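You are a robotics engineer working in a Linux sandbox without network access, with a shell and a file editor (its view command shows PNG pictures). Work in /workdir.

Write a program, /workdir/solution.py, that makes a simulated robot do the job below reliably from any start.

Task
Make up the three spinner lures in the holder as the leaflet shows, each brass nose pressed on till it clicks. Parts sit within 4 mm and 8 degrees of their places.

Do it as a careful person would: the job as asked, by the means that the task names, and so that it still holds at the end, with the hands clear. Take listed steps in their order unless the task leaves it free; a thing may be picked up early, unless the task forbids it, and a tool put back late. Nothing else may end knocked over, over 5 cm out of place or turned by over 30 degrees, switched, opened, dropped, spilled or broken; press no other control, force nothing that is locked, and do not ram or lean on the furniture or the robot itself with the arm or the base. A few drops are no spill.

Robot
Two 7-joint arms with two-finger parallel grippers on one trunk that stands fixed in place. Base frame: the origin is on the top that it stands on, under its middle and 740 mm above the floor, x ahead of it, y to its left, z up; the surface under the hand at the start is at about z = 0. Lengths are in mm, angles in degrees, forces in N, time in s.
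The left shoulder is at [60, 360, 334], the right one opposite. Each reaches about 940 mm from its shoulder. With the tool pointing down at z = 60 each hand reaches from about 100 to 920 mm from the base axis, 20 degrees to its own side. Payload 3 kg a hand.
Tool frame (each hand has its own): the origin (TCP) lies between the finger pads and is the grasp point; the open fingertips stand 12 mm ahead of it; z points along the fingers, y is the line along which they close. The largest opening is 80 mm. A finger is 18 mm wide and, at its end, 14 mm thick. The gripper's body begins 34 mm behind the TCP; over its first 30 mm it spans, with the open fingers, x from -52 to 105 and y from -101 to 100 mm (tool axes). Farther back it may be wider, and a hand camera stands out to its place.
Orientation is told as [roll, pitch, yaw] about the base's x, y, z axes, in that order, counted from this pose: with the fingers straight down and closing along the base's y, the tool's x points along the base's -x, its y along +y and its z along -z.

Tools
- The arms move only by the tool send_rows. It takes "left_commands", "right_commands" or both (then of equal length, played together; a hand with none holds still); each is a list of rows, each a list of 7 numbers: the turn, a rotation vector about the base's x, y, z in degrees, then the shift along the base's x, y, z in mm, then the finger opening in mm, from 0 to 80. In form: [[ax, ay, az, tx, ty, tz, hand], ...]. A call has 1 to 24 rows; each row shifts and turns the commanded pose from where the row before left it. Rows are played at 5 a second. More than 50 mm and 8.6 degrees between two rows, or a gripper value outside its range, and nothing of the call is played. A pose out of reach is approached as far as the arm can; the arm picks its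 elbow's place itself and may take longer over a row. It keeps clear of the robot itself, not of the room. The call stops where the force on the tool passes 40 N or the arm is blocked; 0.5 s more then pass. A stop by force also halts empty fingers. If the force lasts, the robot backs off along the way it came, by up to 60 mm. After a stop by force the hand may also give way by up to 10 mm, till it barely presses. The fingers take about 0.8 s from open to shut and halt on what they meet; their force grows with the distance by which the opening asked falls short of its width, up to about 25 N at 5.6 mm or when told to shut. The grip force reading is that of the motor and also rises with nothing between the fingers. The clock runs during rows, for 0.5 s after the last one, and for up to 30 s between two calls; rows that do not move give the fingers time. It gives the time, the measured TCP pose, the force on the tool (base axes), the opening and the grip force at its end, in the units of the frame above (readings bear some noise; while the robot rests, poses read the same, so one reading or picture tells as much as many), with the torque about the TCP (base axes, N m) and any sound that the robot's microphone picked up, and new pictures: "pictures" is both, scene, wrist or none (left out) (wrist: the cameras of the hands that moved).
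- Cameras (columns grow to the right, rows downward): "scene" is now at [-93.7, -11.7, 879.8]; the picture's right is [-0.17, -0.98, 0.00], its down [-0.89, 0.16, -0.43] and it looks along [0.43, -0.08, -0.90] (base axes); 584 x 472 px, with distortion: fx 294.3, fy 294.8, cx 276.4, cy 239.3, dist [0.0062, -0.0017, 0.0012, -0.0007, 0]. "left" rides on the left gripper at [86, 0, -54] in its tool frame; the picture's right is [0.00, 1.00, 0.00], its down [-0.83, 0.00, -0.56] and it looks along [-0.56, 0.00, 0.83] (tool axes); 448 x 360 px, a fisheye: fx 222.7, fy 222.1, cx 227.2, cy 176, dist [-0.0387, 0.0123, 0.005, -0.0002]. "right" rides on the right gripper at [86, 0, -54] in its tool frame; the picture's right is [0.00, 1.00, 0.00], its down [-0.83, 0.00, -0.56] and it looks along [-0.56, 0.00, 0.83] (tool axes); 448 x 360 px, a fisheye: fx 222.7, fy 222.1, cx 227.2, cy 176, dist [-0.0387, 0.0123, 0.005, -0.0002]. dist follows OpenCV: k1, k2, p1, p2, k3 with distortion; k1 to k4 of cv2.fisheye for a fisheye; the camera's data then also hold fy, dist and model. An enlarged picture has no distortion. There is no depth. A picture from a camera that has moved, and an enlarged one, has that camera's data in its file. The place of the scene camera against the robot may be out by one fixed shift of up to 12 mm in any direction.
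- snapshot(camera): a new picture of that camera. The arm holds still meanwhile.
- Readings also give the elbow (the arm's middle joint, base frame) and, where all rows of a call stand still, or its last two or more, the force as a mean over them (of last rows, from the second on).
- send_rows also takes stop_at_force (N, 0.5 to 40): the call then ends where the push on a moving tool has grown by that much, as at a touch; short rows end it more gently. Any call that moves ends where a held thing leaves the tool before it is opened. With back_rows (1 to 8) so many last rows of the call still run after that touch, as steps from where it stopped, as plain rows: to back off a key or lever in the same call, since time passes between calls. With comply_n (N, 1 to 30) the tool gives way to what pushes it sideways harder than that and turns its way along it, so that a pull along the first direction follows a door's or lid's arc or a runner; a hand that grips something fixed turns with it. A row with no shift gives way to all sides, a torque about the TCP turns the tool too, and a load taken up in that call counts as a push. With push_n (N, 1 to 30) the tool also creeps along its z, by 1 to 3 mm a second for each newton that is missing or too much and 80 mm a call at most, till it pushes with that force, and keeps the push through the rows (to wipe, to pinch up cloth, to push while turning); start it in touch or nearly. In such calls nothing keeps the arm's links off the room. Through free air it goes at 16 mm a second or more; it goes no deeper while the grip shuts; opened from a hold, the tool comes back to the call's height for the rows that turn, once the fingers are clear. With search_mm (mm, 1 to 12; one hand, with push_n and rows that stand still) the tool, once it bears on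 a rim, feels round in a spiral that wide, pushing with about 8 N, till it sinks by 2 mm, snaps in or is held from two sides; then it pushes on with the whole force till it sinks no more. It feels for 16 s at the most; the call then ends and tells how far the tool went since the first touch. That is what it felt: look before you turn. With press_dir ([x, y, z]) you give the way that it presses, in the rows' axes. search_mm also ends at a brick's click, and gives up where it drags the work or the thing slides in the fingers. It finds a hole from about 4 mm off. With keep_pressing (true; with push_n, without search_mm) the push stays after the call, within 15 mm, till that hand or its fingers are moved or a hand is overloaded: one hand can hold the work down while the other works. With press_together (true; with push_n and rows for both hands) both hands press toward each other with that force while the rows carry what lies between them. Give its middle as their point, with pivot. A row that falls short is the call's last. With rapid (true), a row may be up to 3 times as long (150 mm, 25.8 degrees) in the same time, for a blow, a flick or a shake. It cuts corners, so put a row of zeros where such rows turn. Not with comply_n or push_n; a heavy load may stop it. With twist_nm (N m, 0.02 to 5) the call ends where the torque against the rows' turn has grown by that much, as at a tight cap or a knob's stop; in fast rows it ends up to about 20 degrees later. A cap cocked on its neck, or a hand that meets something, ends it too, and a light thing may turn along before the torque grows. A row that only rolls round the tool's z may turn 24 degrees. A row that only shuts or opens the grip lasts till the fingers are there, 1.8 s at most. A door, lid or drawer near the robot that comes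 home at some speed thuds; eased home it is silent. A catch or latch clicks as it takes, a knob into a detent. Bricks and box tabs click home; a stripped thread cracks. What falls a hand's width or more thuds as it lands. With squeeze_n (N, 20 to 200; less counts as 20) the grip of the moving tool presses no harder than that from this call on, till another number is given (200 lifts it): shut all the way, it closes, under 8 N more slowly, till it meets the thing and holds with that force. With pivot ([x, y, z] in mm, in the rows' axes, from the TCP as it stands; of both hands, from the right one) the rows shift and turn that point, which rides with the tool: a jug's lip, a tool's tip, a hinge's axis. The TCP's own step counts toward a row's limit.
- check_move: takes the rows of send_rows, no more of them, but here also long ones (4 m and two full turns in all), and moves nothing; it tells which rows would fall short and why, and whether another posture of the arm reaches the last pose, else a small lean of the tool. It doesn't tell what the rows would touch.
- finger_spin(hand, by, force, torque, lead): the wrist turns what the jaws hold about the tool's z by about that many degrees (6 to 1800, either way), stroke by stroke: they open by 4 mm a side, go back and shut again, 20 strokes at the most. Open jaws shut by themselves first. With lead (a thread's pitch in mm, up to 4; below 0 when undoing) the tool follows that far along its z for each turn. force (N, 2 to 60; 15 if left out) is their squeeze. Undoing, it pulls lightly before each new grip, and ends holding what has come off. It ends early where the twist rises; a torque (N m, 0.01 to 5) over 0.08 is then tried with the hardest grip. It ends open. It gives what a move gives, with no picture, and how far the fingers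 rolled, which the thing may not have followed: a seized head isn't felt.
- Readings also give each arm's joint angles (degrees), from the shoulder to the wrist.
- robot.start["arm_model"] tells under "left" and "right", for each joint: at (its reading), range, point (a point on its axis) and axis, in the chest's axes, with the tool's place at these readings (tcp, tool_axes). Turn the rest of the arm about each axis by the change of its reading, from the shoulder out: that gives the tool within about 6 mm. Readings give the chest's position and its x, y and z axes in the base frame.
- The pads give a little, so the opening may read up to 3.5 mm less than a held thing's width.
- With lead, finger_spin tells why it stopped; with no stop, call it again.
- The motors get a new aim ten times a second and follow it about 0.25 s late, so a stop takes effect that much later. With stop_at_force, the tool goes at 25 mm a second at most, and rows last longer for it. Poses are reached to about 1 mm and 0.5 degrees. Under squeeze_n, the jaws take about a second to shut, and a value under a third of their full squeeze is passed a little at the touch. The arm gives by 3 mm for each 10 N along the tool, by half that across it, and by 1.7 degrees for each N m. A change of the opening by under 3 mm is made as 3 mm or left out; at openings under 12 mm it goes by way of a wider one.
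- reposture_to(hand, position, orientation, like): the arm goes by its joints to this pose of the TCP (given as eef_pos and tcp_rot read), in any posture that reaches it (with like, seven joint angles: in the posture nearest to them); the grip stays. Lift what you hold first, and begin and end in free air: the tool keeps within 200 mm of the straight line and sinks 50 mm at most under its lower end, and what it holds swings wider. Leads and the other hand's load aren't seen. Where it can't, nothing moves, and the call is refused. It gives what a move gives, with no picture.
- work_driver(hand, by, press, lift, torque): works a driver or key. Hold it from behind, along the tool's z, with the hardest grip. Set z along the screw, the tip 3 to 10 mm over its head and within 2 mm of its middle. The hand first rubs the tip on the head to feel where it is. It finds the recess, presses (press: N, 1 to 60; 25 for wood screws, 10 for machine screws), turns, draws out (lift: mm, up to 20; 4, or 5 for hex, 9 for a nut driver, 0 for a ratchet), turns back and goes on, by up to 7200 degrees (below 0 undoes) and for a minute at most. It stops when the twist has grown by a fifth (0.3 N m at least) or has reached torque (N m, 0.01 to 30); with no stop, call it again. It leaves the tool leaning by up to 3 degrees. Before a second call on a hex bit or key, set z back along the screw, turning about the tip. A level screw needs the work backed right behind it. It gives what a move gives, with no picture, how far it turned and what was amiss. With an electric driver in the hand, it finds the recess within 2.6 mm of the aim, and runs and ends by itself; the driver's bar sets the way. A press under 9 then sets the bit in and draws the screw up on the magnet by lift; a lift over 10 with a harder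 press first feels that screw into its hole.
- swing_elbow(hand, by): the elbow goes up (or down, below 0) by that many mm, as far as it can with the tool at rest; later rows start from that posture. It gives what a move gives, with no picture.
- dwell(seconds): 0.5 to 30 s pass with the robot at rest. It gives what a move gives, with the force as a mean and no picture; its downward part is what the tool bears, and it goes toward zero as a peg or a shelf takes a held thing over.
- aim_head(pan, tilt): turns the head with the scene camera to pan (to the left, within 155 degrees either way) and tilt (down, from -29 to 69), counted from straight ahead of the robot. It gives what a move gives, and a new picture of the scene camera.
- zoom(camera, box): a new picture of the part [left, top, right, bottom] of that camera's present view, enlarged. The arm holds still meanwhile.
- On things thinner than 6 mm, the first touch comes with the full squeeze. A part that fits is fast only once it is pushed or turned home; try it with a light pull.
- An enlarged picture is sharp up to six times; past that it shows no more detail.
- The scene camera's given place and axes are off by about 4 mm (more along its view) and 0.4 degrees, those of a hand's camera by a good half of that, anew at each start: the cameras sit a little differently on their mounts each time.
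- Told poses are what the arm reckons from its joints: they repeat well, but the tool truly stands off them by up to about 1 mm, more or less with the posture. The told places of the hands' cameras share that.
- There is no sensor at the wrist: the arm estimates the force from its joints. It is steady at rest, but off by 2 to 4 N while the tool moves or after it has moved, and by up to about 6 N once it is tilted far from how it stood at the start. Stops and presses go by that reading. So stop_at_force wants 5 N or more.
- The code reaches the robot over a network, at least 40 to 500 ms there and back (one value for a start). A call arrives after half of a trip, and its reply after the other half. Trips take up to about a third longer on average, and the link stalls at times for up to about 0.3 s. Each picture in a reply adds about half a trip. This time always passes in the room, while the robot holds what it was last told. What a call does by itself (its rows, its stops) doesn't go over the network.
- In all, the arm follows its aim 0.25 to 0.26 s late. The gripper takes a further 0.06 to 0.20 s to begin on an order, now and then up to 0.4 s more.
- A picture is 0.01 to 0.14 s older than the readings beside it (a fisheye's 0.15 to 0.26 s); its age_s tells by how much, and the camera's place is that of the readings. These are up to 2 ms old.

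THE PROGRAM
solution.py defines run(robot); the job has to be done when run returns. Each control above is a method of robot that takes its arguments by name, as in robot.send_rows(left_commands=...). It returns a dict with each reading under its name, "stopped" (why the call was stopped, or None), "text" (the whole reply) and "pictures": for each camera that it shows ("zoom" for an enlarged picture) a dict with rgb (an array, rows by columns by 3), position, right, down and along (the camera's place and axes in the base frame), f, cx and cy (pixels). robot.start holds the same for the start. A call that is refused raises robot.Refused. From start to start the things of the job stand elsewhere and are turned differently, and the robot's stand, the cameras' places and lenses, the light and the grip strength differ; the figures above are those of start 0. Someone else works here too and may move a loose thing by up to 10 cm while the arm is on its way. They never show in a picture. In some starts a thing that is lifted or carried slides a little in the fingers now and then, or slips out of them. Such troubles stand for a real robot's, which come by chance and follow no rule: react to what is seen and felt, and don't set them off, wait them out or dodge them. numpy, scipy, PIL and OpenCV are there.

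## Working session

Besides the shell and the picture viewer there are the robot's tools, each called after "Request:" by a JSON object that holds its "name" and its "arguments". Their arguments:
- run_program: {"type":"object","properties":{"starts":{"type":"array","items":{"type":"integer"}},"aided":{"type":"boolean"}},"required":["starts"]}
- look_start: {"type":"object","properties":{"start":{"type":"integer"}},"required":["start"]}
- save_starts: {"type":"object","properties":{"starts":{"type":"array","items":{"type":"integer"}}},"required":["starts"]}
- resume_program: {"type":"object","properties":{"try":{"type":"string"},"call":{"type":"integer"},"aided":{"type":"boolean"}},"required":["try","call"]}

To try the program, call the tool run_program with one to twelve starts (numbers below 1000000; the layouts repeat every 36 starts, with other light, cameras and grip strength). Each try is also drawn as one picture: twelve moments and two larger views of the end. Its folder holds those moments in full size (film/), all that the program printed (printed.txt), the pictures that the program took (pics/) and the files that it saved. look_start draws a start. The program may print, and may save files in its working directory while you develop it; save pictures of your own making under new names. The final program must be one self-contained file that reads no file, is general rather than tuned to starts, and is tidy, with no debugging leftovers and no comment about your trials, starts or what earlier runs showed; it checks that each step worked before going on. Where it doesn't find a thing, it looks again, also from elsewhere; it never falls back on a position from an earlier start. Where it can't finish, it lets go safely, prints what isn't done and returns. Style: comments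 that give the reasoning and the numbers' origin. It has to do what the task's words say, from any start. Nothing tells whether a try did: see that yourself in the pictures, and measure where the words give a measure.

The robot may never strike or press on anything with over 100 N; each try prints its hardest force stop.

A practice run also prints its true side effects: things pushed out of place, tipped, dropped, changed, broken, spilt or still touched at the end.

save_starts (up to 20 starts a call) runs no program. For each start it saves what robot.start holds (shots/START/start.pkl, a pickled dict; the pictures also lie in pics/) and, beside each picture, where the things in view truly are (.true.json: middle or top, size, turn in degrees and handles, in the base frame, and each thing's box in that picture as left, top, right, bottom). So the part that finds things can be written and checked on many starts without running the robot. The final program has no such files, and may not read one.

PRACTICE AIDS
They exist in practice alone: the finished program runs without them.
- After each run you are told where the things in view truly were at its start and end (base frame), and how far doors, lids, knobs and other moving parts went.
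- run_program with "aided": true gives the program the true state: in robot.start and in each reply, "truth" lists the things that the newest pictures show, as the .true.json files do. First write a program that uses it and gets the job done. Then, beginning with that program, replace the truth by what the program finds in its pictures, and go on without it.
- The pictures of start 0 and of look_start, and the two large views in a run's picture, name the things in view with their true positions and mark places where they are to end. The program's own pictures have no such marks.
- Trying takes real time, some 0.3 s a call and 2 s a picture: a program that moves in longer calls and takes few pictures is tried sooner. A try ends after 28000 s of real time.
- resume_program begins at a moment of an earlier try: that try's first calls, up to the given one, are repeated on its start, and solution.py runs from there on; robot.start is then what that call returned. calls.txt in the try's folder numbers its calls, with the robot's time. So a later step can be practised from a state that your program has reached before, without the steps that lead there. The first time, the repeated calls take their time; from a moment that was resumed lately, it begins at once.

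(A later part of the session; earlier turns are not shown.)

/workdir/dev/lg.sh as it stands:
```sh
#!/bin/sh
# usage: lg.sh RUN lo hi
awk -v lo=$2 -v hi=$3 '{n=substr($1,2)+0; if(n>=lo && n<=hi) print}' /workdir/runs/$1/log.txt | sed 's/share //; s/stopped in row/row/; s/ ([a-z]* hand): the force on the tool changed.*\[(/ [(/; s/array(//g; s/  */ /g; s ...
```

Request:
{"name": "run_program", "arguments": {"starts": [296,297,298,299], "aided": true}}

```text
start 296: the program ran to its end; ended at 1619 s after 1044 calls; force stops 0; side effects: none; picture: runs/037_start296/film.png
truly, at the start (base frame, mm): yellow lure body middle [392.0, 93.0, 49.0], turned -137.0 degrees; big red bead middle [431.0, 240.0, 7.0], turned 60.0 degrees; gold propeller middle [638.0, 316.0, 5.0], turned 118.0 degrees; small black bead middle [475.0, 101.0, 6.0], turned -118.0 degrees; green lure body middle [468.0, 165.0, 49.0], turned -137.0 degrees; big orange bead middle [506.0, 80.0, 7.0], turned -17.0 degrees; silver propeller middle [271.0, 274.0, 5.0], turned 15.0 degrees; blue lure body middle [430.0, 129.0, 49.0], turned -137.0 degrees; big pink bead middle [314.0, -48.0, 7.0], turned -63.0 degrees; gold propeller middle [360.0, 368.0, 5.0], turned -3.0 degrees; small yellow bead middle [546.0, 282.0, 18.0], turned -55.0 degrees; brass nose middle [371.0, 188.0, 7.0], turned -169.0 degrees; brass nose middle [503.0, 132.0, 7.0], turned 64.0 degrees; brass nose middle [233.0, 124.0, 7.0], turned -91.0 degrees; leaflet middle [632.0, 0.0, 133.0], turned -139.0 degrees; bead board middle [549.0, 366.0, 9.0], turned -129.0 degrees
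truly, at the end (base frame, mm): yellow lure body middle [388.0, 262.0, 51.0], turned 118.0 degrees; big red bead middle [389.0, 261.0, 53.0], turned 74.0 degrees; gold propeller middle [304.0, 177.0, 65.0], turned 46.0 degrees; small black bead middle [389.0, 262.0, 76.0], turned 153.0 degrees; green lure body middle [346.0, 219.0, 51.0], turned -122.0 degrees; big orange bead middle [347.0, 219.0, 53.0], turned 53.0 degrees; silver propeller middle [346.0, 219.0, 65.0], turned 48.0 degrees; small white bead middle [346.0, 219.0, 76.0], turned -42.0 degrees; blue lure body middle [304.0, 177.0, 51.0], turned 103.0 degrees; big pink bead middle [304.0, 178.0, 53.0], turned 160.0 degrees; gold propeller middle [388.0, 263.0, 65.0], turned 44.0 degrees; small yellow bead middle [304.0, 177.0, 76.0], turned 157.0 degrees; brass nose middle [388.0, 262.0, 96.0], turned 46.0 degrees; brass nose middle [346.0, 219.0, 96.0], turned 39.0 degrees; brass nose middle [304.0, 177.0, 96.0], turned 38.0 degrees
the big bead is not in the fingers
the propeller is not in the fingers
the right arm refuses the way
the nose is not in the fingers
The yellow lure is done.
The green lure is done.
The blue lure is done.

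start 297: the program ran to its end; ended at 1728 s after 1071 calls; force stops 0; side effects: none; picture: runs/037_start297/film.png
truly, at the start (base frame, mm): yellow lure body middle [494.0, -200.0, 49.0], turned -53.0 degrees; big red bead middle [464.0, -424.0, 7.0], turned 24.0 degrees; gold propeller middle [141.0, -84.0, 5.0], turned 105.0 degrees; small black bead middle [296.0, -253.0, 6.0], turned -121.0 degrees; green lure body middle [431.0, -117.0, 49.0], turned -53.0 degrees; big orange bead middle [353.0, -30.0, 7.0], turned 64.0 degrees; silver propeller middle [561.0, -165.0, 5.0], turned 114.0 degrees; small white bead middle [362.0, -149.0, 6.0], turned 177.0 degrees; blue lure body middle [462.0, -159.0, 49.0], turned -53.0 degrees; big pink bead middle [694.0, -343.0, 7.0], turned -179.0 degrees; gold propeller middle [338.0, -102.0, 5.0], turned 92.0 degrees; small yellow bead middle [421.0, -208.0, 6.0], turned 153.0 degrees; brass nose middle [505.0, -443.0, 7.0], turned 64.0 degrees; brass nose middle [312.0, 78.0, 7.0], turned -11.0 degrees; brass nose middle [436.0, -238.0, 7.0], turned 86.0 degrees; leaflet middle [604.0, 45.0, 133.0], turned -47.0 degrees
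truly, at the end (base frame, mm): yellow lure body middle [304.0, -177.0, 51.0], turned -66.0 degrees; big red bead middle [304.0, -176.0, 53.0], turned 137.0 degrees; gold propeller middle [388.0, -261.0, 65.0], turned -44.0 degrees; small black bead middle [304.0, -177.0, 76.0], turned -71.0 degrees; green lure body middle [346.0, -219.0, 51.0], turned -66.0 degrees; big orange bead middle [346.0, -219.0, 53.0], turned -176.0 degrees; silver propeller middle [346.0, -219.0, 65.0], turned 136.0 degrees; small white bead middle [347.0, -218.0, 76.0], turned 72.0 degrees; blue lure body middle [389.0, -261.0, 51.0], turned 56.0 degrees; big pink bead middle [389.0, -260.0, 53.0], turned -163.0 degrees; gold propeller middle [304.0, -177.0, 65.0], turned -45.0 degrees; small yellow bead middle [389.0, -260.0, 76.0], turned 70.0 degrees; brass nose middle [304.0, -177.0, 96.0], turned -43.0 degrees; brass nose middle [346.0, -219.0, 96.0], turned 139.0 degrees; brass nose middle [389.0, -261.0, 96.0], turned 139.0 degrees
the big bead is not in the fingers
the propeller is not in the fingers
the small bead is not in the fingers
the fingers missed the small bead
the nose is not in the fingers
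The yellow lure is done.
The green lure is done.
The blue lure is done.

start 298: the program ran to its end; ended at 1767 s after 1067 calls; force stops 0; side effects: none; picture: runs/037_start298/film.png
truly, at the start (base frame, mm): yellow lure body middle [457.0, -254.0, 49.0], turned -71.0 degrees; big red bead middle [636.0, -218.0, 7.0], turned 112.0 degrees; gold propeller middle [340.0, -46.0, 5.0], turned 56.0 degrees; small black bead middle [503.0, -118.0, 6.0], turned 52.0 degrees; green lure body middle [423.0, -156.0, 49.0], turned -71.0 degrees; big orange bead middle [231.0, -218.0, 7.0], turned -156.0 degrees; silver propeller middle [565.0, -186.0, 5.0], turned 120.0 degrees; small white bead middle [465.0, -470.0, 6.0], turned 81.0 degrees; blue lure body middle [440.0, -205.0, 49.0], turned -71.0 degrees; big pink bead middle [579.0, -265.0, 7.0], turned -88.0 degrees; gold propeller middle [278.0, 90.0, 5.0], turned 29.0 degrees; brass nose middle [560.0, -403.0, 19.0], turned 120.0 degrees; brass nose middle [280.0, -103.0, 7.0], turned -128.0 degrees; brass nose middle [614.0, -418.0, 19.0], turned 134.0 degrees; leaflet middle [619.0, 19.0, 133.0], turned -43.0 degrees; bead board middle [566.0, -373.0, 9.0], turned -45.0 degrees
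truly, at the end (base frame, mm): yellow lure body middle [304.0, -176.0, 51.0], turned 173.0 degrees; big red bead middle [304.0, -176.0, 53.0], turned -84.0 degrees; gold propeller middle [389.0, -262.0, 65.0], turned 135.0 degrees; small black bead middle [305.0, -176.0, 76.0], turned 159.0 degrees; green lure body middle [346.0, -219.0, 51.0], turned -86.0 degrees; silver propeller middle [346.0, -219.0, 65.0], turned 135.0 degrees; blue lure body middle [389.0, -261.0, 51.0], turned 170.0 degrees; big pink bead middle [389.0, -262.0, 53.0], turned -162.0 degrees; small yellow bead middle [389.0, -262.0, 76.0], turned -166.0 degrees; brass nose middle [389.0, -261.0, 97.0], turned 132.0 degrees; brass nose middle [304.0, -176.0, 96.0], turned -36.0 degrees; brass nose middle [346.0, -219.0, 96.0], turned -37.0 degrees
the big bead is not in the fingers
the part has slipped from the fingers
the propeller is not in the fingers
the small bead is not in the fingers
the nose is not in the fingers
the nose is no longer where it was
The yellow lure is done.
The green lure is done.
The blue lure is done.

start 299: the program ran to its end; ended at 2118 s after 1176 calls; force stops 0; side effects: none; picture: runs/037_start299/film.png
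truly, at the start (base frame, mm): yellow lure body middle [490.0, -213.0, 49.0], turned -38.0 degrees; big red bead middle [642.0, -235.0, 7.0], turned -120.0 degrees; gold propeller middle [563.0, -141.0, 5.0], turned -116.0 degrees; green lure body middle [408.0, -149.0, 49.0], turned -38.0 degrees; big orange bead middle [248.0, 31.0, 19.0], turned -93.0 degrees; silver propeller middle [417.0, -314.0, 5.0], turned 52.0 degrees; small white bead middle [479.0, -342.0, 18.0], turned 114.0 degrees; blue lure body middle [449.0, -181.0, 49.0], turned -38.0 degrees; big pink bead middle [221.0, -187.0, 7.0], turned 137.0 degrees; gold propeller middle [332.0, -110.0, 5.0], turned -89.0 degrees; small yellow bead middle [284.0, -259.0, 6.0], turned -139.0 degrees; brass nose middle [714.0, -379.0, 7.0], turned 84.0 degrees; brass nose middle [317.0, 67.0, 11.0], turned 83.0 degrees; brass nose middle [469.0, -406.0, 19.0], turned -114.0 degrees; leaflet middle [578.0, 60.0, 133.0], turned -44.0 degrees; lure body rack middle [449.0, -181.0, 9.0], turned -38.0 degrees
truly, at the end (base frame, mm): yellow lure body middle [304.0, -177.0, 51.0], turned -55.0 degrees; big red bead middle [305.0, -176.0, 53.0], turned 38.0 degrees; gold propeller middle [389.0, -261.0, 65.0], turned -44.0 degrees; green lure body middle [346.0, -220.0, 51.0], turned -56.0 degrees; big orange bead middle [346.0, -220.0, 53.0], turned -30.0 degrees; silver propeller middle [346.0, -220.0, 65.0], turned -44.0 degrees; small white bead middle [346.0, -220.0, 76.0], turned 132.0 degrees; blue lure body middle [389.0, -261.0, 51.0], turned 86.0 degrees; big pink bead middle [388.0, -261.0, 53.0], turned 82.0 degrees; gold propeller middle [304.0, -176.0, 65.0], turned 135.0 degrees; small yellow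 bead middle [389.0, -262.0, 76.0], turned 57.0 degrees; brass nose middle [304.0, -177.0, 96.0], turned -42.0 degrees; brass nose middle [389.0, -261.0, 96.0], turned 139.0 degrees; brass nose middle [346.0, -220.0, 96.0], turned -32.0 degrees
the big bead is not in the fingers
the propeller is not in the fingers
the small bead is not in the fingers
min() iterable argument is empty
The yellow lure is done.
The green lure is done.
The blue lure is done.
```

```bash
cd /workdir; grep -n "pressed\|upright.*nose\|heard" runs/037_start298/log.txt | cut -c1-220; echo; grep -n -B14 -A22 "min() iterable" runs/037_start299/log.txt | cut -c1-200 | head -70; echo; grep -n -B5 -A8 "PRINT the right arm refuses" runs/037_start296/log.txt | cut -c1-200
```

```text
140:[479 772s]    heard: thud
169:[543 885s]    heard: thud
221:[694 1138s]    heard: thud
271:[829 1355s]    heard: snap
274:[830 1356s]   pressed True [ 303.7 -176.8   96.8]
276:[836 1363s]    upright brass nose share 0.71 at [ 303.9  -176.64   82.42] tilt 1.0 yaw 137 | ('brass nose', array([-0.3 , -0.53, -0.16]), 0)
301:[901 1478s]    heard: snap
304:[902 1480s]   pressed True [ 347.2 -219.7   93.6]
306:[908 1487s]    upright brass nose share 0.75 at [ 345.89 -219.16   82.23] tilt 0.5 yaw 137 | ('brass nose', array([ 0.  , -0.14, -0.34]), 0)
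322:[950 1566s]    heard: thud
360:[1044 1734s]   pressed False [ 389.4 -260.8   94.6]
362:[1050 1740s]    upright brass nose share 0.78 at [ 388.52 -260.92   84.07] tilt 0.5 yaw -47 | ('brass nose', array([-0.37,  0.03,  0.49]), 0)
364:[1055 1753s]    heard: snap
366:[1056 1754s]   pressed True [ 388.9 -260.9  122.5]
367:[1063 1762s]    upright brass nose share 0.78 at [ 389.25 -261.21   83.22] tilt 0.7 yaw -46 | ('brass nose', array([ 0.24, -0.39, -0.35]), 0)

252-[953 1703s] PRINT blue lure: yellow small bead in place
253-[953 1703s]  shift? nose [ 713.01 -382.85    6.34]  36 Grip 1s
254-[953 1703s]  choose False (24.7, 'right cost 24 room 15.0 yaw 84 tilt 50 at [ 713.5  -378.36   16.11] q [ 10.  51.   0.  87. -52.  70. -43.]') 1s
255-[963 1720s]  inspect right nw [233. 775.] brass nose share 0.82 at [ 712.52 -393.05    6.35] tilt 90.0 yaw -6 | ('brass nose', array([-0.15, -0.69, -0.65]), 90) 2s
256-[963 1720s]  shift? nose [ 713.55 -382.7     6.35]  36 Grip 0s
257-[963 1720s]  choose False (24.7, 'right cost 24 room 15.0 yaw 84 tilt 50 at [ 714.   -378.21   16.11] q [ 10.  51.   0.  87. -52.  70. -43.]') 0s
258-[963 1720s]  pick nose 24.7 right cost 24 room 15.0 yaw 84 tilt 50 at [ 714.   -378.21   16.11] q [ 10.  51.   0.  87. -52.  70. -43.]
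259-[970 1735s]   gap 12.6 held [ 2.43 -0.03 17.72]
260-[976 1749s]   let go at [390.4 -65.7  17.8] F [0.4 0.6 1. ] gap 12.6 tilt -30 part [383.86 -63.92   1.25] tilt 10
261-[978 1753s]  choose True (24.7, 'left cost 15 room 15.0 yaw -195 tilt -24 at [382.1  -63.5   16.12] q [  49.   33.    0.  114.   16.   55. -158.]') 1s
262-[988 1772s]  inspect left nw [225. 315.] brass nose share 0.90 at [384.67 -64.11   0.  ] tilt 0.0 yaw 167 | ('brass nose', array([ 0.67, -1.11, -0.57]), 0) 2s
263-[988 1772s]  choose True (24.7, 'left cost 15 room 15.0 yaw -195 tilt -24 at [384.67 -64.11  16.12] q [  49.   33.    0.  113.   16.   55. -158.]') 0s
264-[988 1772s]  pick nose 24.7 left cost 15 room 15.0 yaw -195 tilt -24 at [384.67 -64.11  16.12] q [  49.   33.    0.  113.   16.   55. -158.]
265-[996 1789s]   gap 12.8 held [ 6.2   0.03 14.64]
266:[996 1789s] PRINT min() iterable argument is empty
267-[997 1791s] EXCEPTION Traceback (most recent call last):
268-  File "solution.py", line 2309, in attempt
269-    action(*arguments)
270-    ~~~~~~^^^^^^^^^^^^
271-  File "solution.py", line 2299, in advance
272-    self.thread(lure)
273-    ~~~~~~~~~~~^^^^^^
274-  File "solution.py", line 2463, in _th
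275-    pose = min((p for _, p in threadings(arm, [s.grip], lure, s.bench.holder, s.scout.obstacles(arm, lure.parts.values()))), key=lambda p: p.price)
276:ValueError: min() iterable argument is empty
277-
278-[1001 1801s]   let go at [275.3  21.4  28.2] F [ 0.  -2.9  2.8] gap 12.8 tilt -24 part [275.33  21.14  12.3 ] tilt 0
279-[1003 1805s]  choose True (24.7, 'left cost 22 room 15.0 yaw 75 tilt 24 at [275.3   21.1   28.12] q [ 61.  12.   0. 151.  93.  16.  45.]') 0s
280-[1009 1815s]  inspect left nw [210. 180.] brass nose share 0.90 at [275.52  20.14  12.  ] tilt 0.0 yaw 92 | ('brass nose', array([-0.48,  0.14, -0.57]), 0) 2s
281-[1009 1815s]  choose True (24.7, 'left cost 22 room 15.0 yaw 75 tilt 24 at [275.52  20.14  28.12] q [ 61.  12.   0. 151.  93.  16.  46.]') 0s
282-[1009 1815s]  pick nose 24.7 left cost 22 room 15.0 yaw 75 tilt 24 at [275.52  20.14  28.12] q [ 61.  12.   0. 151.  93.  16.  46.]
283-[1017 1832s]   gap 12.2 held [-7.14 -0.   14.77]
284-[1024 1842s]    up share None
285-[1024 1842s]    up share 0.73
286-[1024 1842s]   entry [ 0.59 -0.38 72.  ] left [63. 37.  1. 93.  0. 74.  2.] tilt 24
287-[1026 1844s]   in hand brass nose share 0.73 at [ 303.92 -175.85  108.63] tilt 1.7 yaw -45 | ('brass nose', array([ 0.13, -0.2 ,  0.05]), 0) moved [ 0.17  0.11 -0.28] gap 12.2 fitted
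288-[1032 1856s]     loaded aim [ 304.8  -176.73   97.07] at [ 305.6 -177.7   99.5] F [-0.2 -1.2  7.4] gap 12.2
289-[1033 1858s]     loaded aim [ 304.8  -176.73   96.07] at [ 305.1 -178.1   99.4] F [ 0.  -1.1  9.4] gap 12.2
290-[1034 1859s]     loaded aim [ 304.8  -176.73   95.07] at [ 305.3 -178.    99.3] F [-0.2 -1.  11.4] gap 12.2
291-[1035 1860s]     loaded aim [ 304.8  -176.73   94.07] at [ 305.6 -178.1   99.2] F [-0.1 -0.7 13.5] gap 12.2
292-[1036 1862s]     loaded aim [ 304.8  -176.73   93.07] at [ 305.9 -178.8   99. ] F [-0.3 -0.8 15.7] gap 12.2
293-[1037 1863s]     loaded aim [ 304.8  -176.73   92.07] at [ 305.7 -179.    99. ] F [-0.1 -1.2 15.9] gap 12.2
294-[1038 1865s]    heard: snap
295-[1038 1865s]     loaded aim [ 304.8  -176.73   91.07] at [ 305.5 -178.8   98.1] F [ 0.3 -0.5 15.9] gap 12.2
296-[1039 1866s]     loaded aim [ 304.8  -176.73   98.1 ] at [ 304.8 -177.4   98.3] F [ 0.5 -2.   3.1] gap 12.2
297-[1039 1866s]   pressed True [ 304.8 -177.4   98.3]
298-[1039 1866s]   let go at [ 304.8 -177.4   98.3] F [ 0.5 -2.   3.1] gap 12.2 tilt 24 part [ 304.93 -177.48   82.23] tilt 2

211-[708 1077s]  shift? small bead [142.57 238.14   5.5 ]  31 Grip 1s
212-[708 1077s]  choose True (18.8, 'right cost 74 room 5.8 yaw -240 tilt -12 at [144.57 234.68  15.11] q [ 85.  33.  -2. 121.  26.  19. -61.]') 2s
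213-[708 1077s]  pick small bead 18.8 right cost 74 room 5.8 yaw -240 tilt -12 at [144.57 234.68  15.11] q [ 85.  33.  -2. 121.  26.  19. -61.]
214-[716 1093s]   gap 11.6 held [-1.4  -0.01 15.55]
215-[719 1097s]    travel: the right arm refuses the way [  70.   27.    2.  104.    9.   52. -120.] [  72.   31.   -0.  105.   11.   47. -123.]
216:[719 1097s] PRINT the right arm refuses the way
217-[723 1106s]   let go at [140.2 142.2  15. ] F [-0.3 -1.   1.1] gap 11.6 tilt -12 part [137.88 138.25   0.07] tilt 0
218-[725 1110s]  choose True (24.8, 'right cost 11 room 15.0 yaw -105 tilt 0 at [137.88 138.22  13.5 ] q [  81.   24.    0.  135.   -0.   21. -174.]') 1s
219-[731 1116s]  inspect right nw [ -0. 195.] white small bead share 1.00 at [138.2  138.71   0.  ] tilt 0.0 yaw 0 | ('small white bead', array([ 1.2 ,  0.71, -0.5 ]), 0) 1s
220-[731 1116s]  choose True (24.8, 'right cost 11 room 15.0 yaw -225 tilt -0 at [138.2  138.71  13.5 ] q [ 81.  24.   0. 135.  -0.  21. -54.]') 1s
221-[731 1116s]  pick small bead 24.8 right cost 11 room 15.0 yaw -225 tilt -0 at [138.2  138.71  13.5 ] q [ 81.  24.   0. 135.  -0.  21. -54.]
222-[740 1134s]   gap 12.0 held [-0.58 -0.   13.8 ]
223-[746 1142s]    up share 0.88
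224-[746 1142s]   entry [ 0.1  -0.58 72.  ] right [  63.   32.   -1.  107.    0.   42. -163.] tilt 0
```

View /workdir/runs/037_start298/film.png

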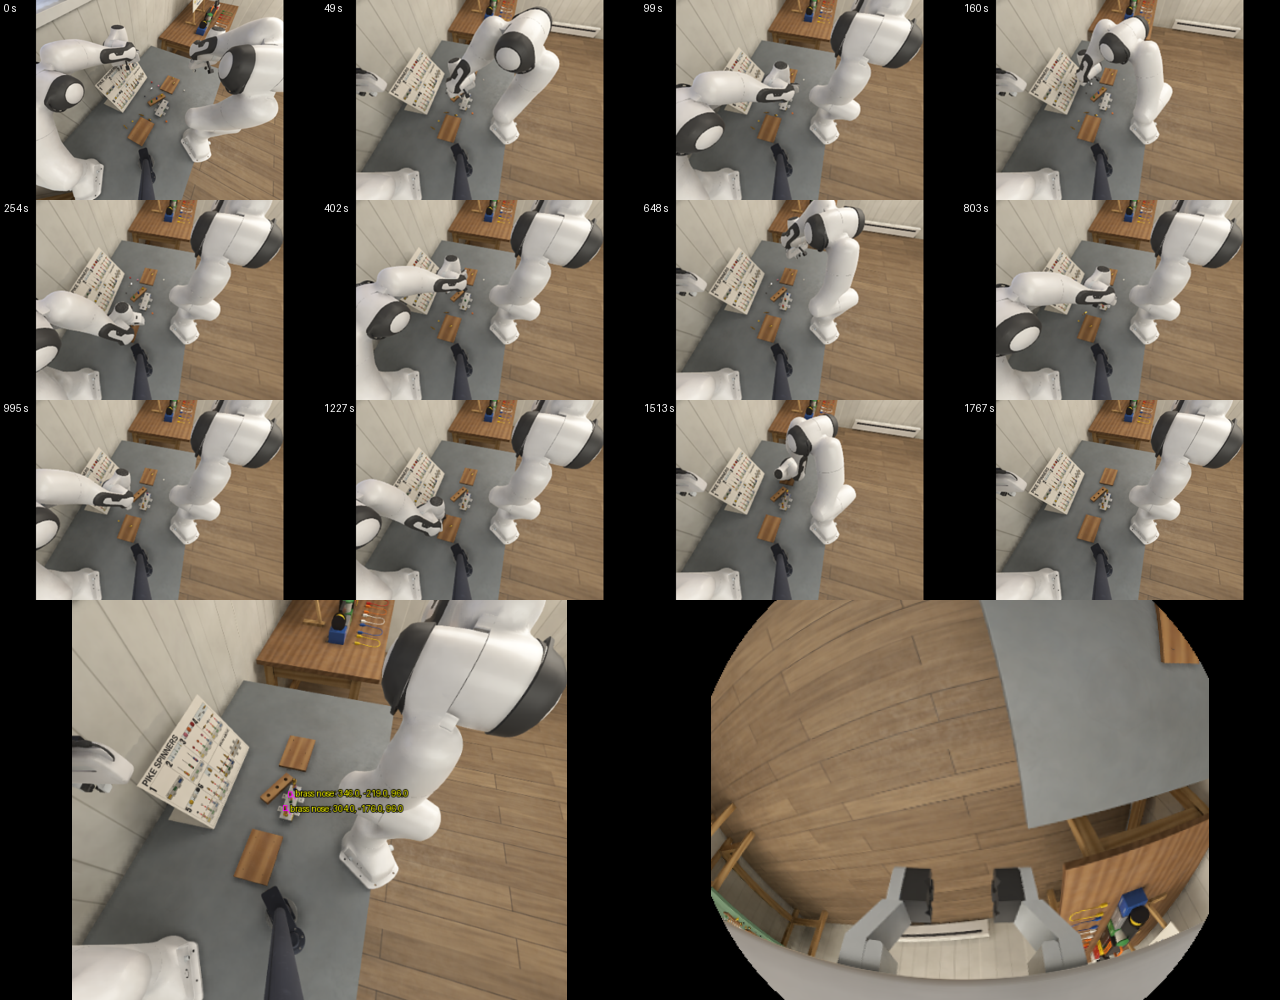

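```bash
cd /workdir && ls && wc -l src/*.py && cat mk.sh && dev/lg.sh 037_start298 1030 1075 220
```

```text
an1.py
an2.py
cam.py
dev
ex
ik_a.py
mk.sh
mont.py
pics
runs
shots
solution.py
src
st2.py
start0
stat1.py
tl.py
tl2.py
v
    36 src/a_head.py
    93 src/b_geom.py
   111 src/c_room.py
   287 src/d_arm.py
   231 src/e_fit.py
    65 src/f_things.py
   213 src/g_bench.py
   141 src/h_know.py
   332 src/i_scout.py
   320 src/j_plan.py
   537 src/k_job.py
  2366 total
#!/bin/sh
cd /workdir; cat src/*.py "$@" > solution.py; python -m pyflakes solution.py 2>/dev/null; python -c "import ast;ast.parse(open('/workdir/solution.py').read())"
[1034 1721s] loaded aim [389.4 -260.61 95.02] at [389.7 -261.5 97.1] F [0 -0.3 8.5] gap 12.9
[1035 1722s] loaded aim [389.4 -260.61 94.02] at [389.9 -261.3 97.1] F [0.2 -0.1 9.6] gap 12.9
[1036 1724s] loaded aim [389.4 -260.61 93.02] at [390.2 -262.1 97 ] F [-0.6 0.9 10.5] gap 12.9
[1037 1725s] loaded aim [389.4 -260.61 92.02] at [390.4 -261.9 97 ] F [-0.5 0.7 12.1] gap 12.9
[1038 1726s] loaded aim [389.4 -260.61 91.02] at [390.1 -262.9 96.8] F [-1 1.6 13.7] gap 12.9
[1039 1728s] loaded aim [389.4 -260.61 90.02] at [389.8 -262.8 96.7] F [-0.8 0.9 15.3] gap 12.9
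[1040 1729s] loaded aim [389.4 -260.61 89.02] at [390.3 -263.4 96.5] F [-1.2 1.4 16.4] gap 12.9
[1041 1730s] loaded aim [389.4 -260.61 88.02] at [390.5 -262.9 96.3] F [-1.1 0.8 16.4] gap 12.9
[1042 1731s] loaded aim [389.4 -260.61 87.02] at [390.2 -263.3 95.3] F [-0.3 0.9 16.9] gap 12.9
[1043 1732s] loaded aim [389.4 -260.61 86.02] at [390.8 -262.6 94.8] F [-0.3 0.6 16.7] gap 12.9
[1044 1734s] loaded aim [389.4 -260.61 94.8 ] at [389.4 -260.8 94.6] F [0.9 -0.4 3.7] gap 12.9
[1044 1734s] pressed False [389.4 -260.8 94.6]
[1044 1734s] let go at [389.4 -260.8 94.6] F [0.9 -0.4 3.7] gap 12.9 tilt 0 part [389.44 -260.62 80.58] tilt 0
[1050 1740s] upright brass nose 0.78 at [388.52 -260.92 84.07] tilt 0.5 yaw -47 | ('brass nose', [-0.37, 0.03, 0.49]), 0)
[1055 1753s] stopped: row 21 [('left', [388.8, -260.9, 122.5], [0.4, 1.8, 4.2])]
[1055 1753s] heard: snap
[1056 1754s] loaded aim [388.8 -260.9 122.5] at [388.9 -260.9 122.5] F [0.5 1.9 3.8] gap 0.0
[1056 1754s] pressed True [388.9 -260.9 122.5]
[1063 1762s] upright brass nose 0.78 at [389.25 -261.21 83.22] tilt 0.7 yaw -46 | ('brass nose', [0.24, -0.39, -0.35]), 0)
[1063 1762s] PRINT blue lure: brass nose in place
[1066 1767s] PRINT The yellow lure is done.
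[1066 1767s] PRINT The green lure is done.
[1066 1767s] PRINT The blue lure is done.
[1066 1767s] cpu 227 MB 331
```

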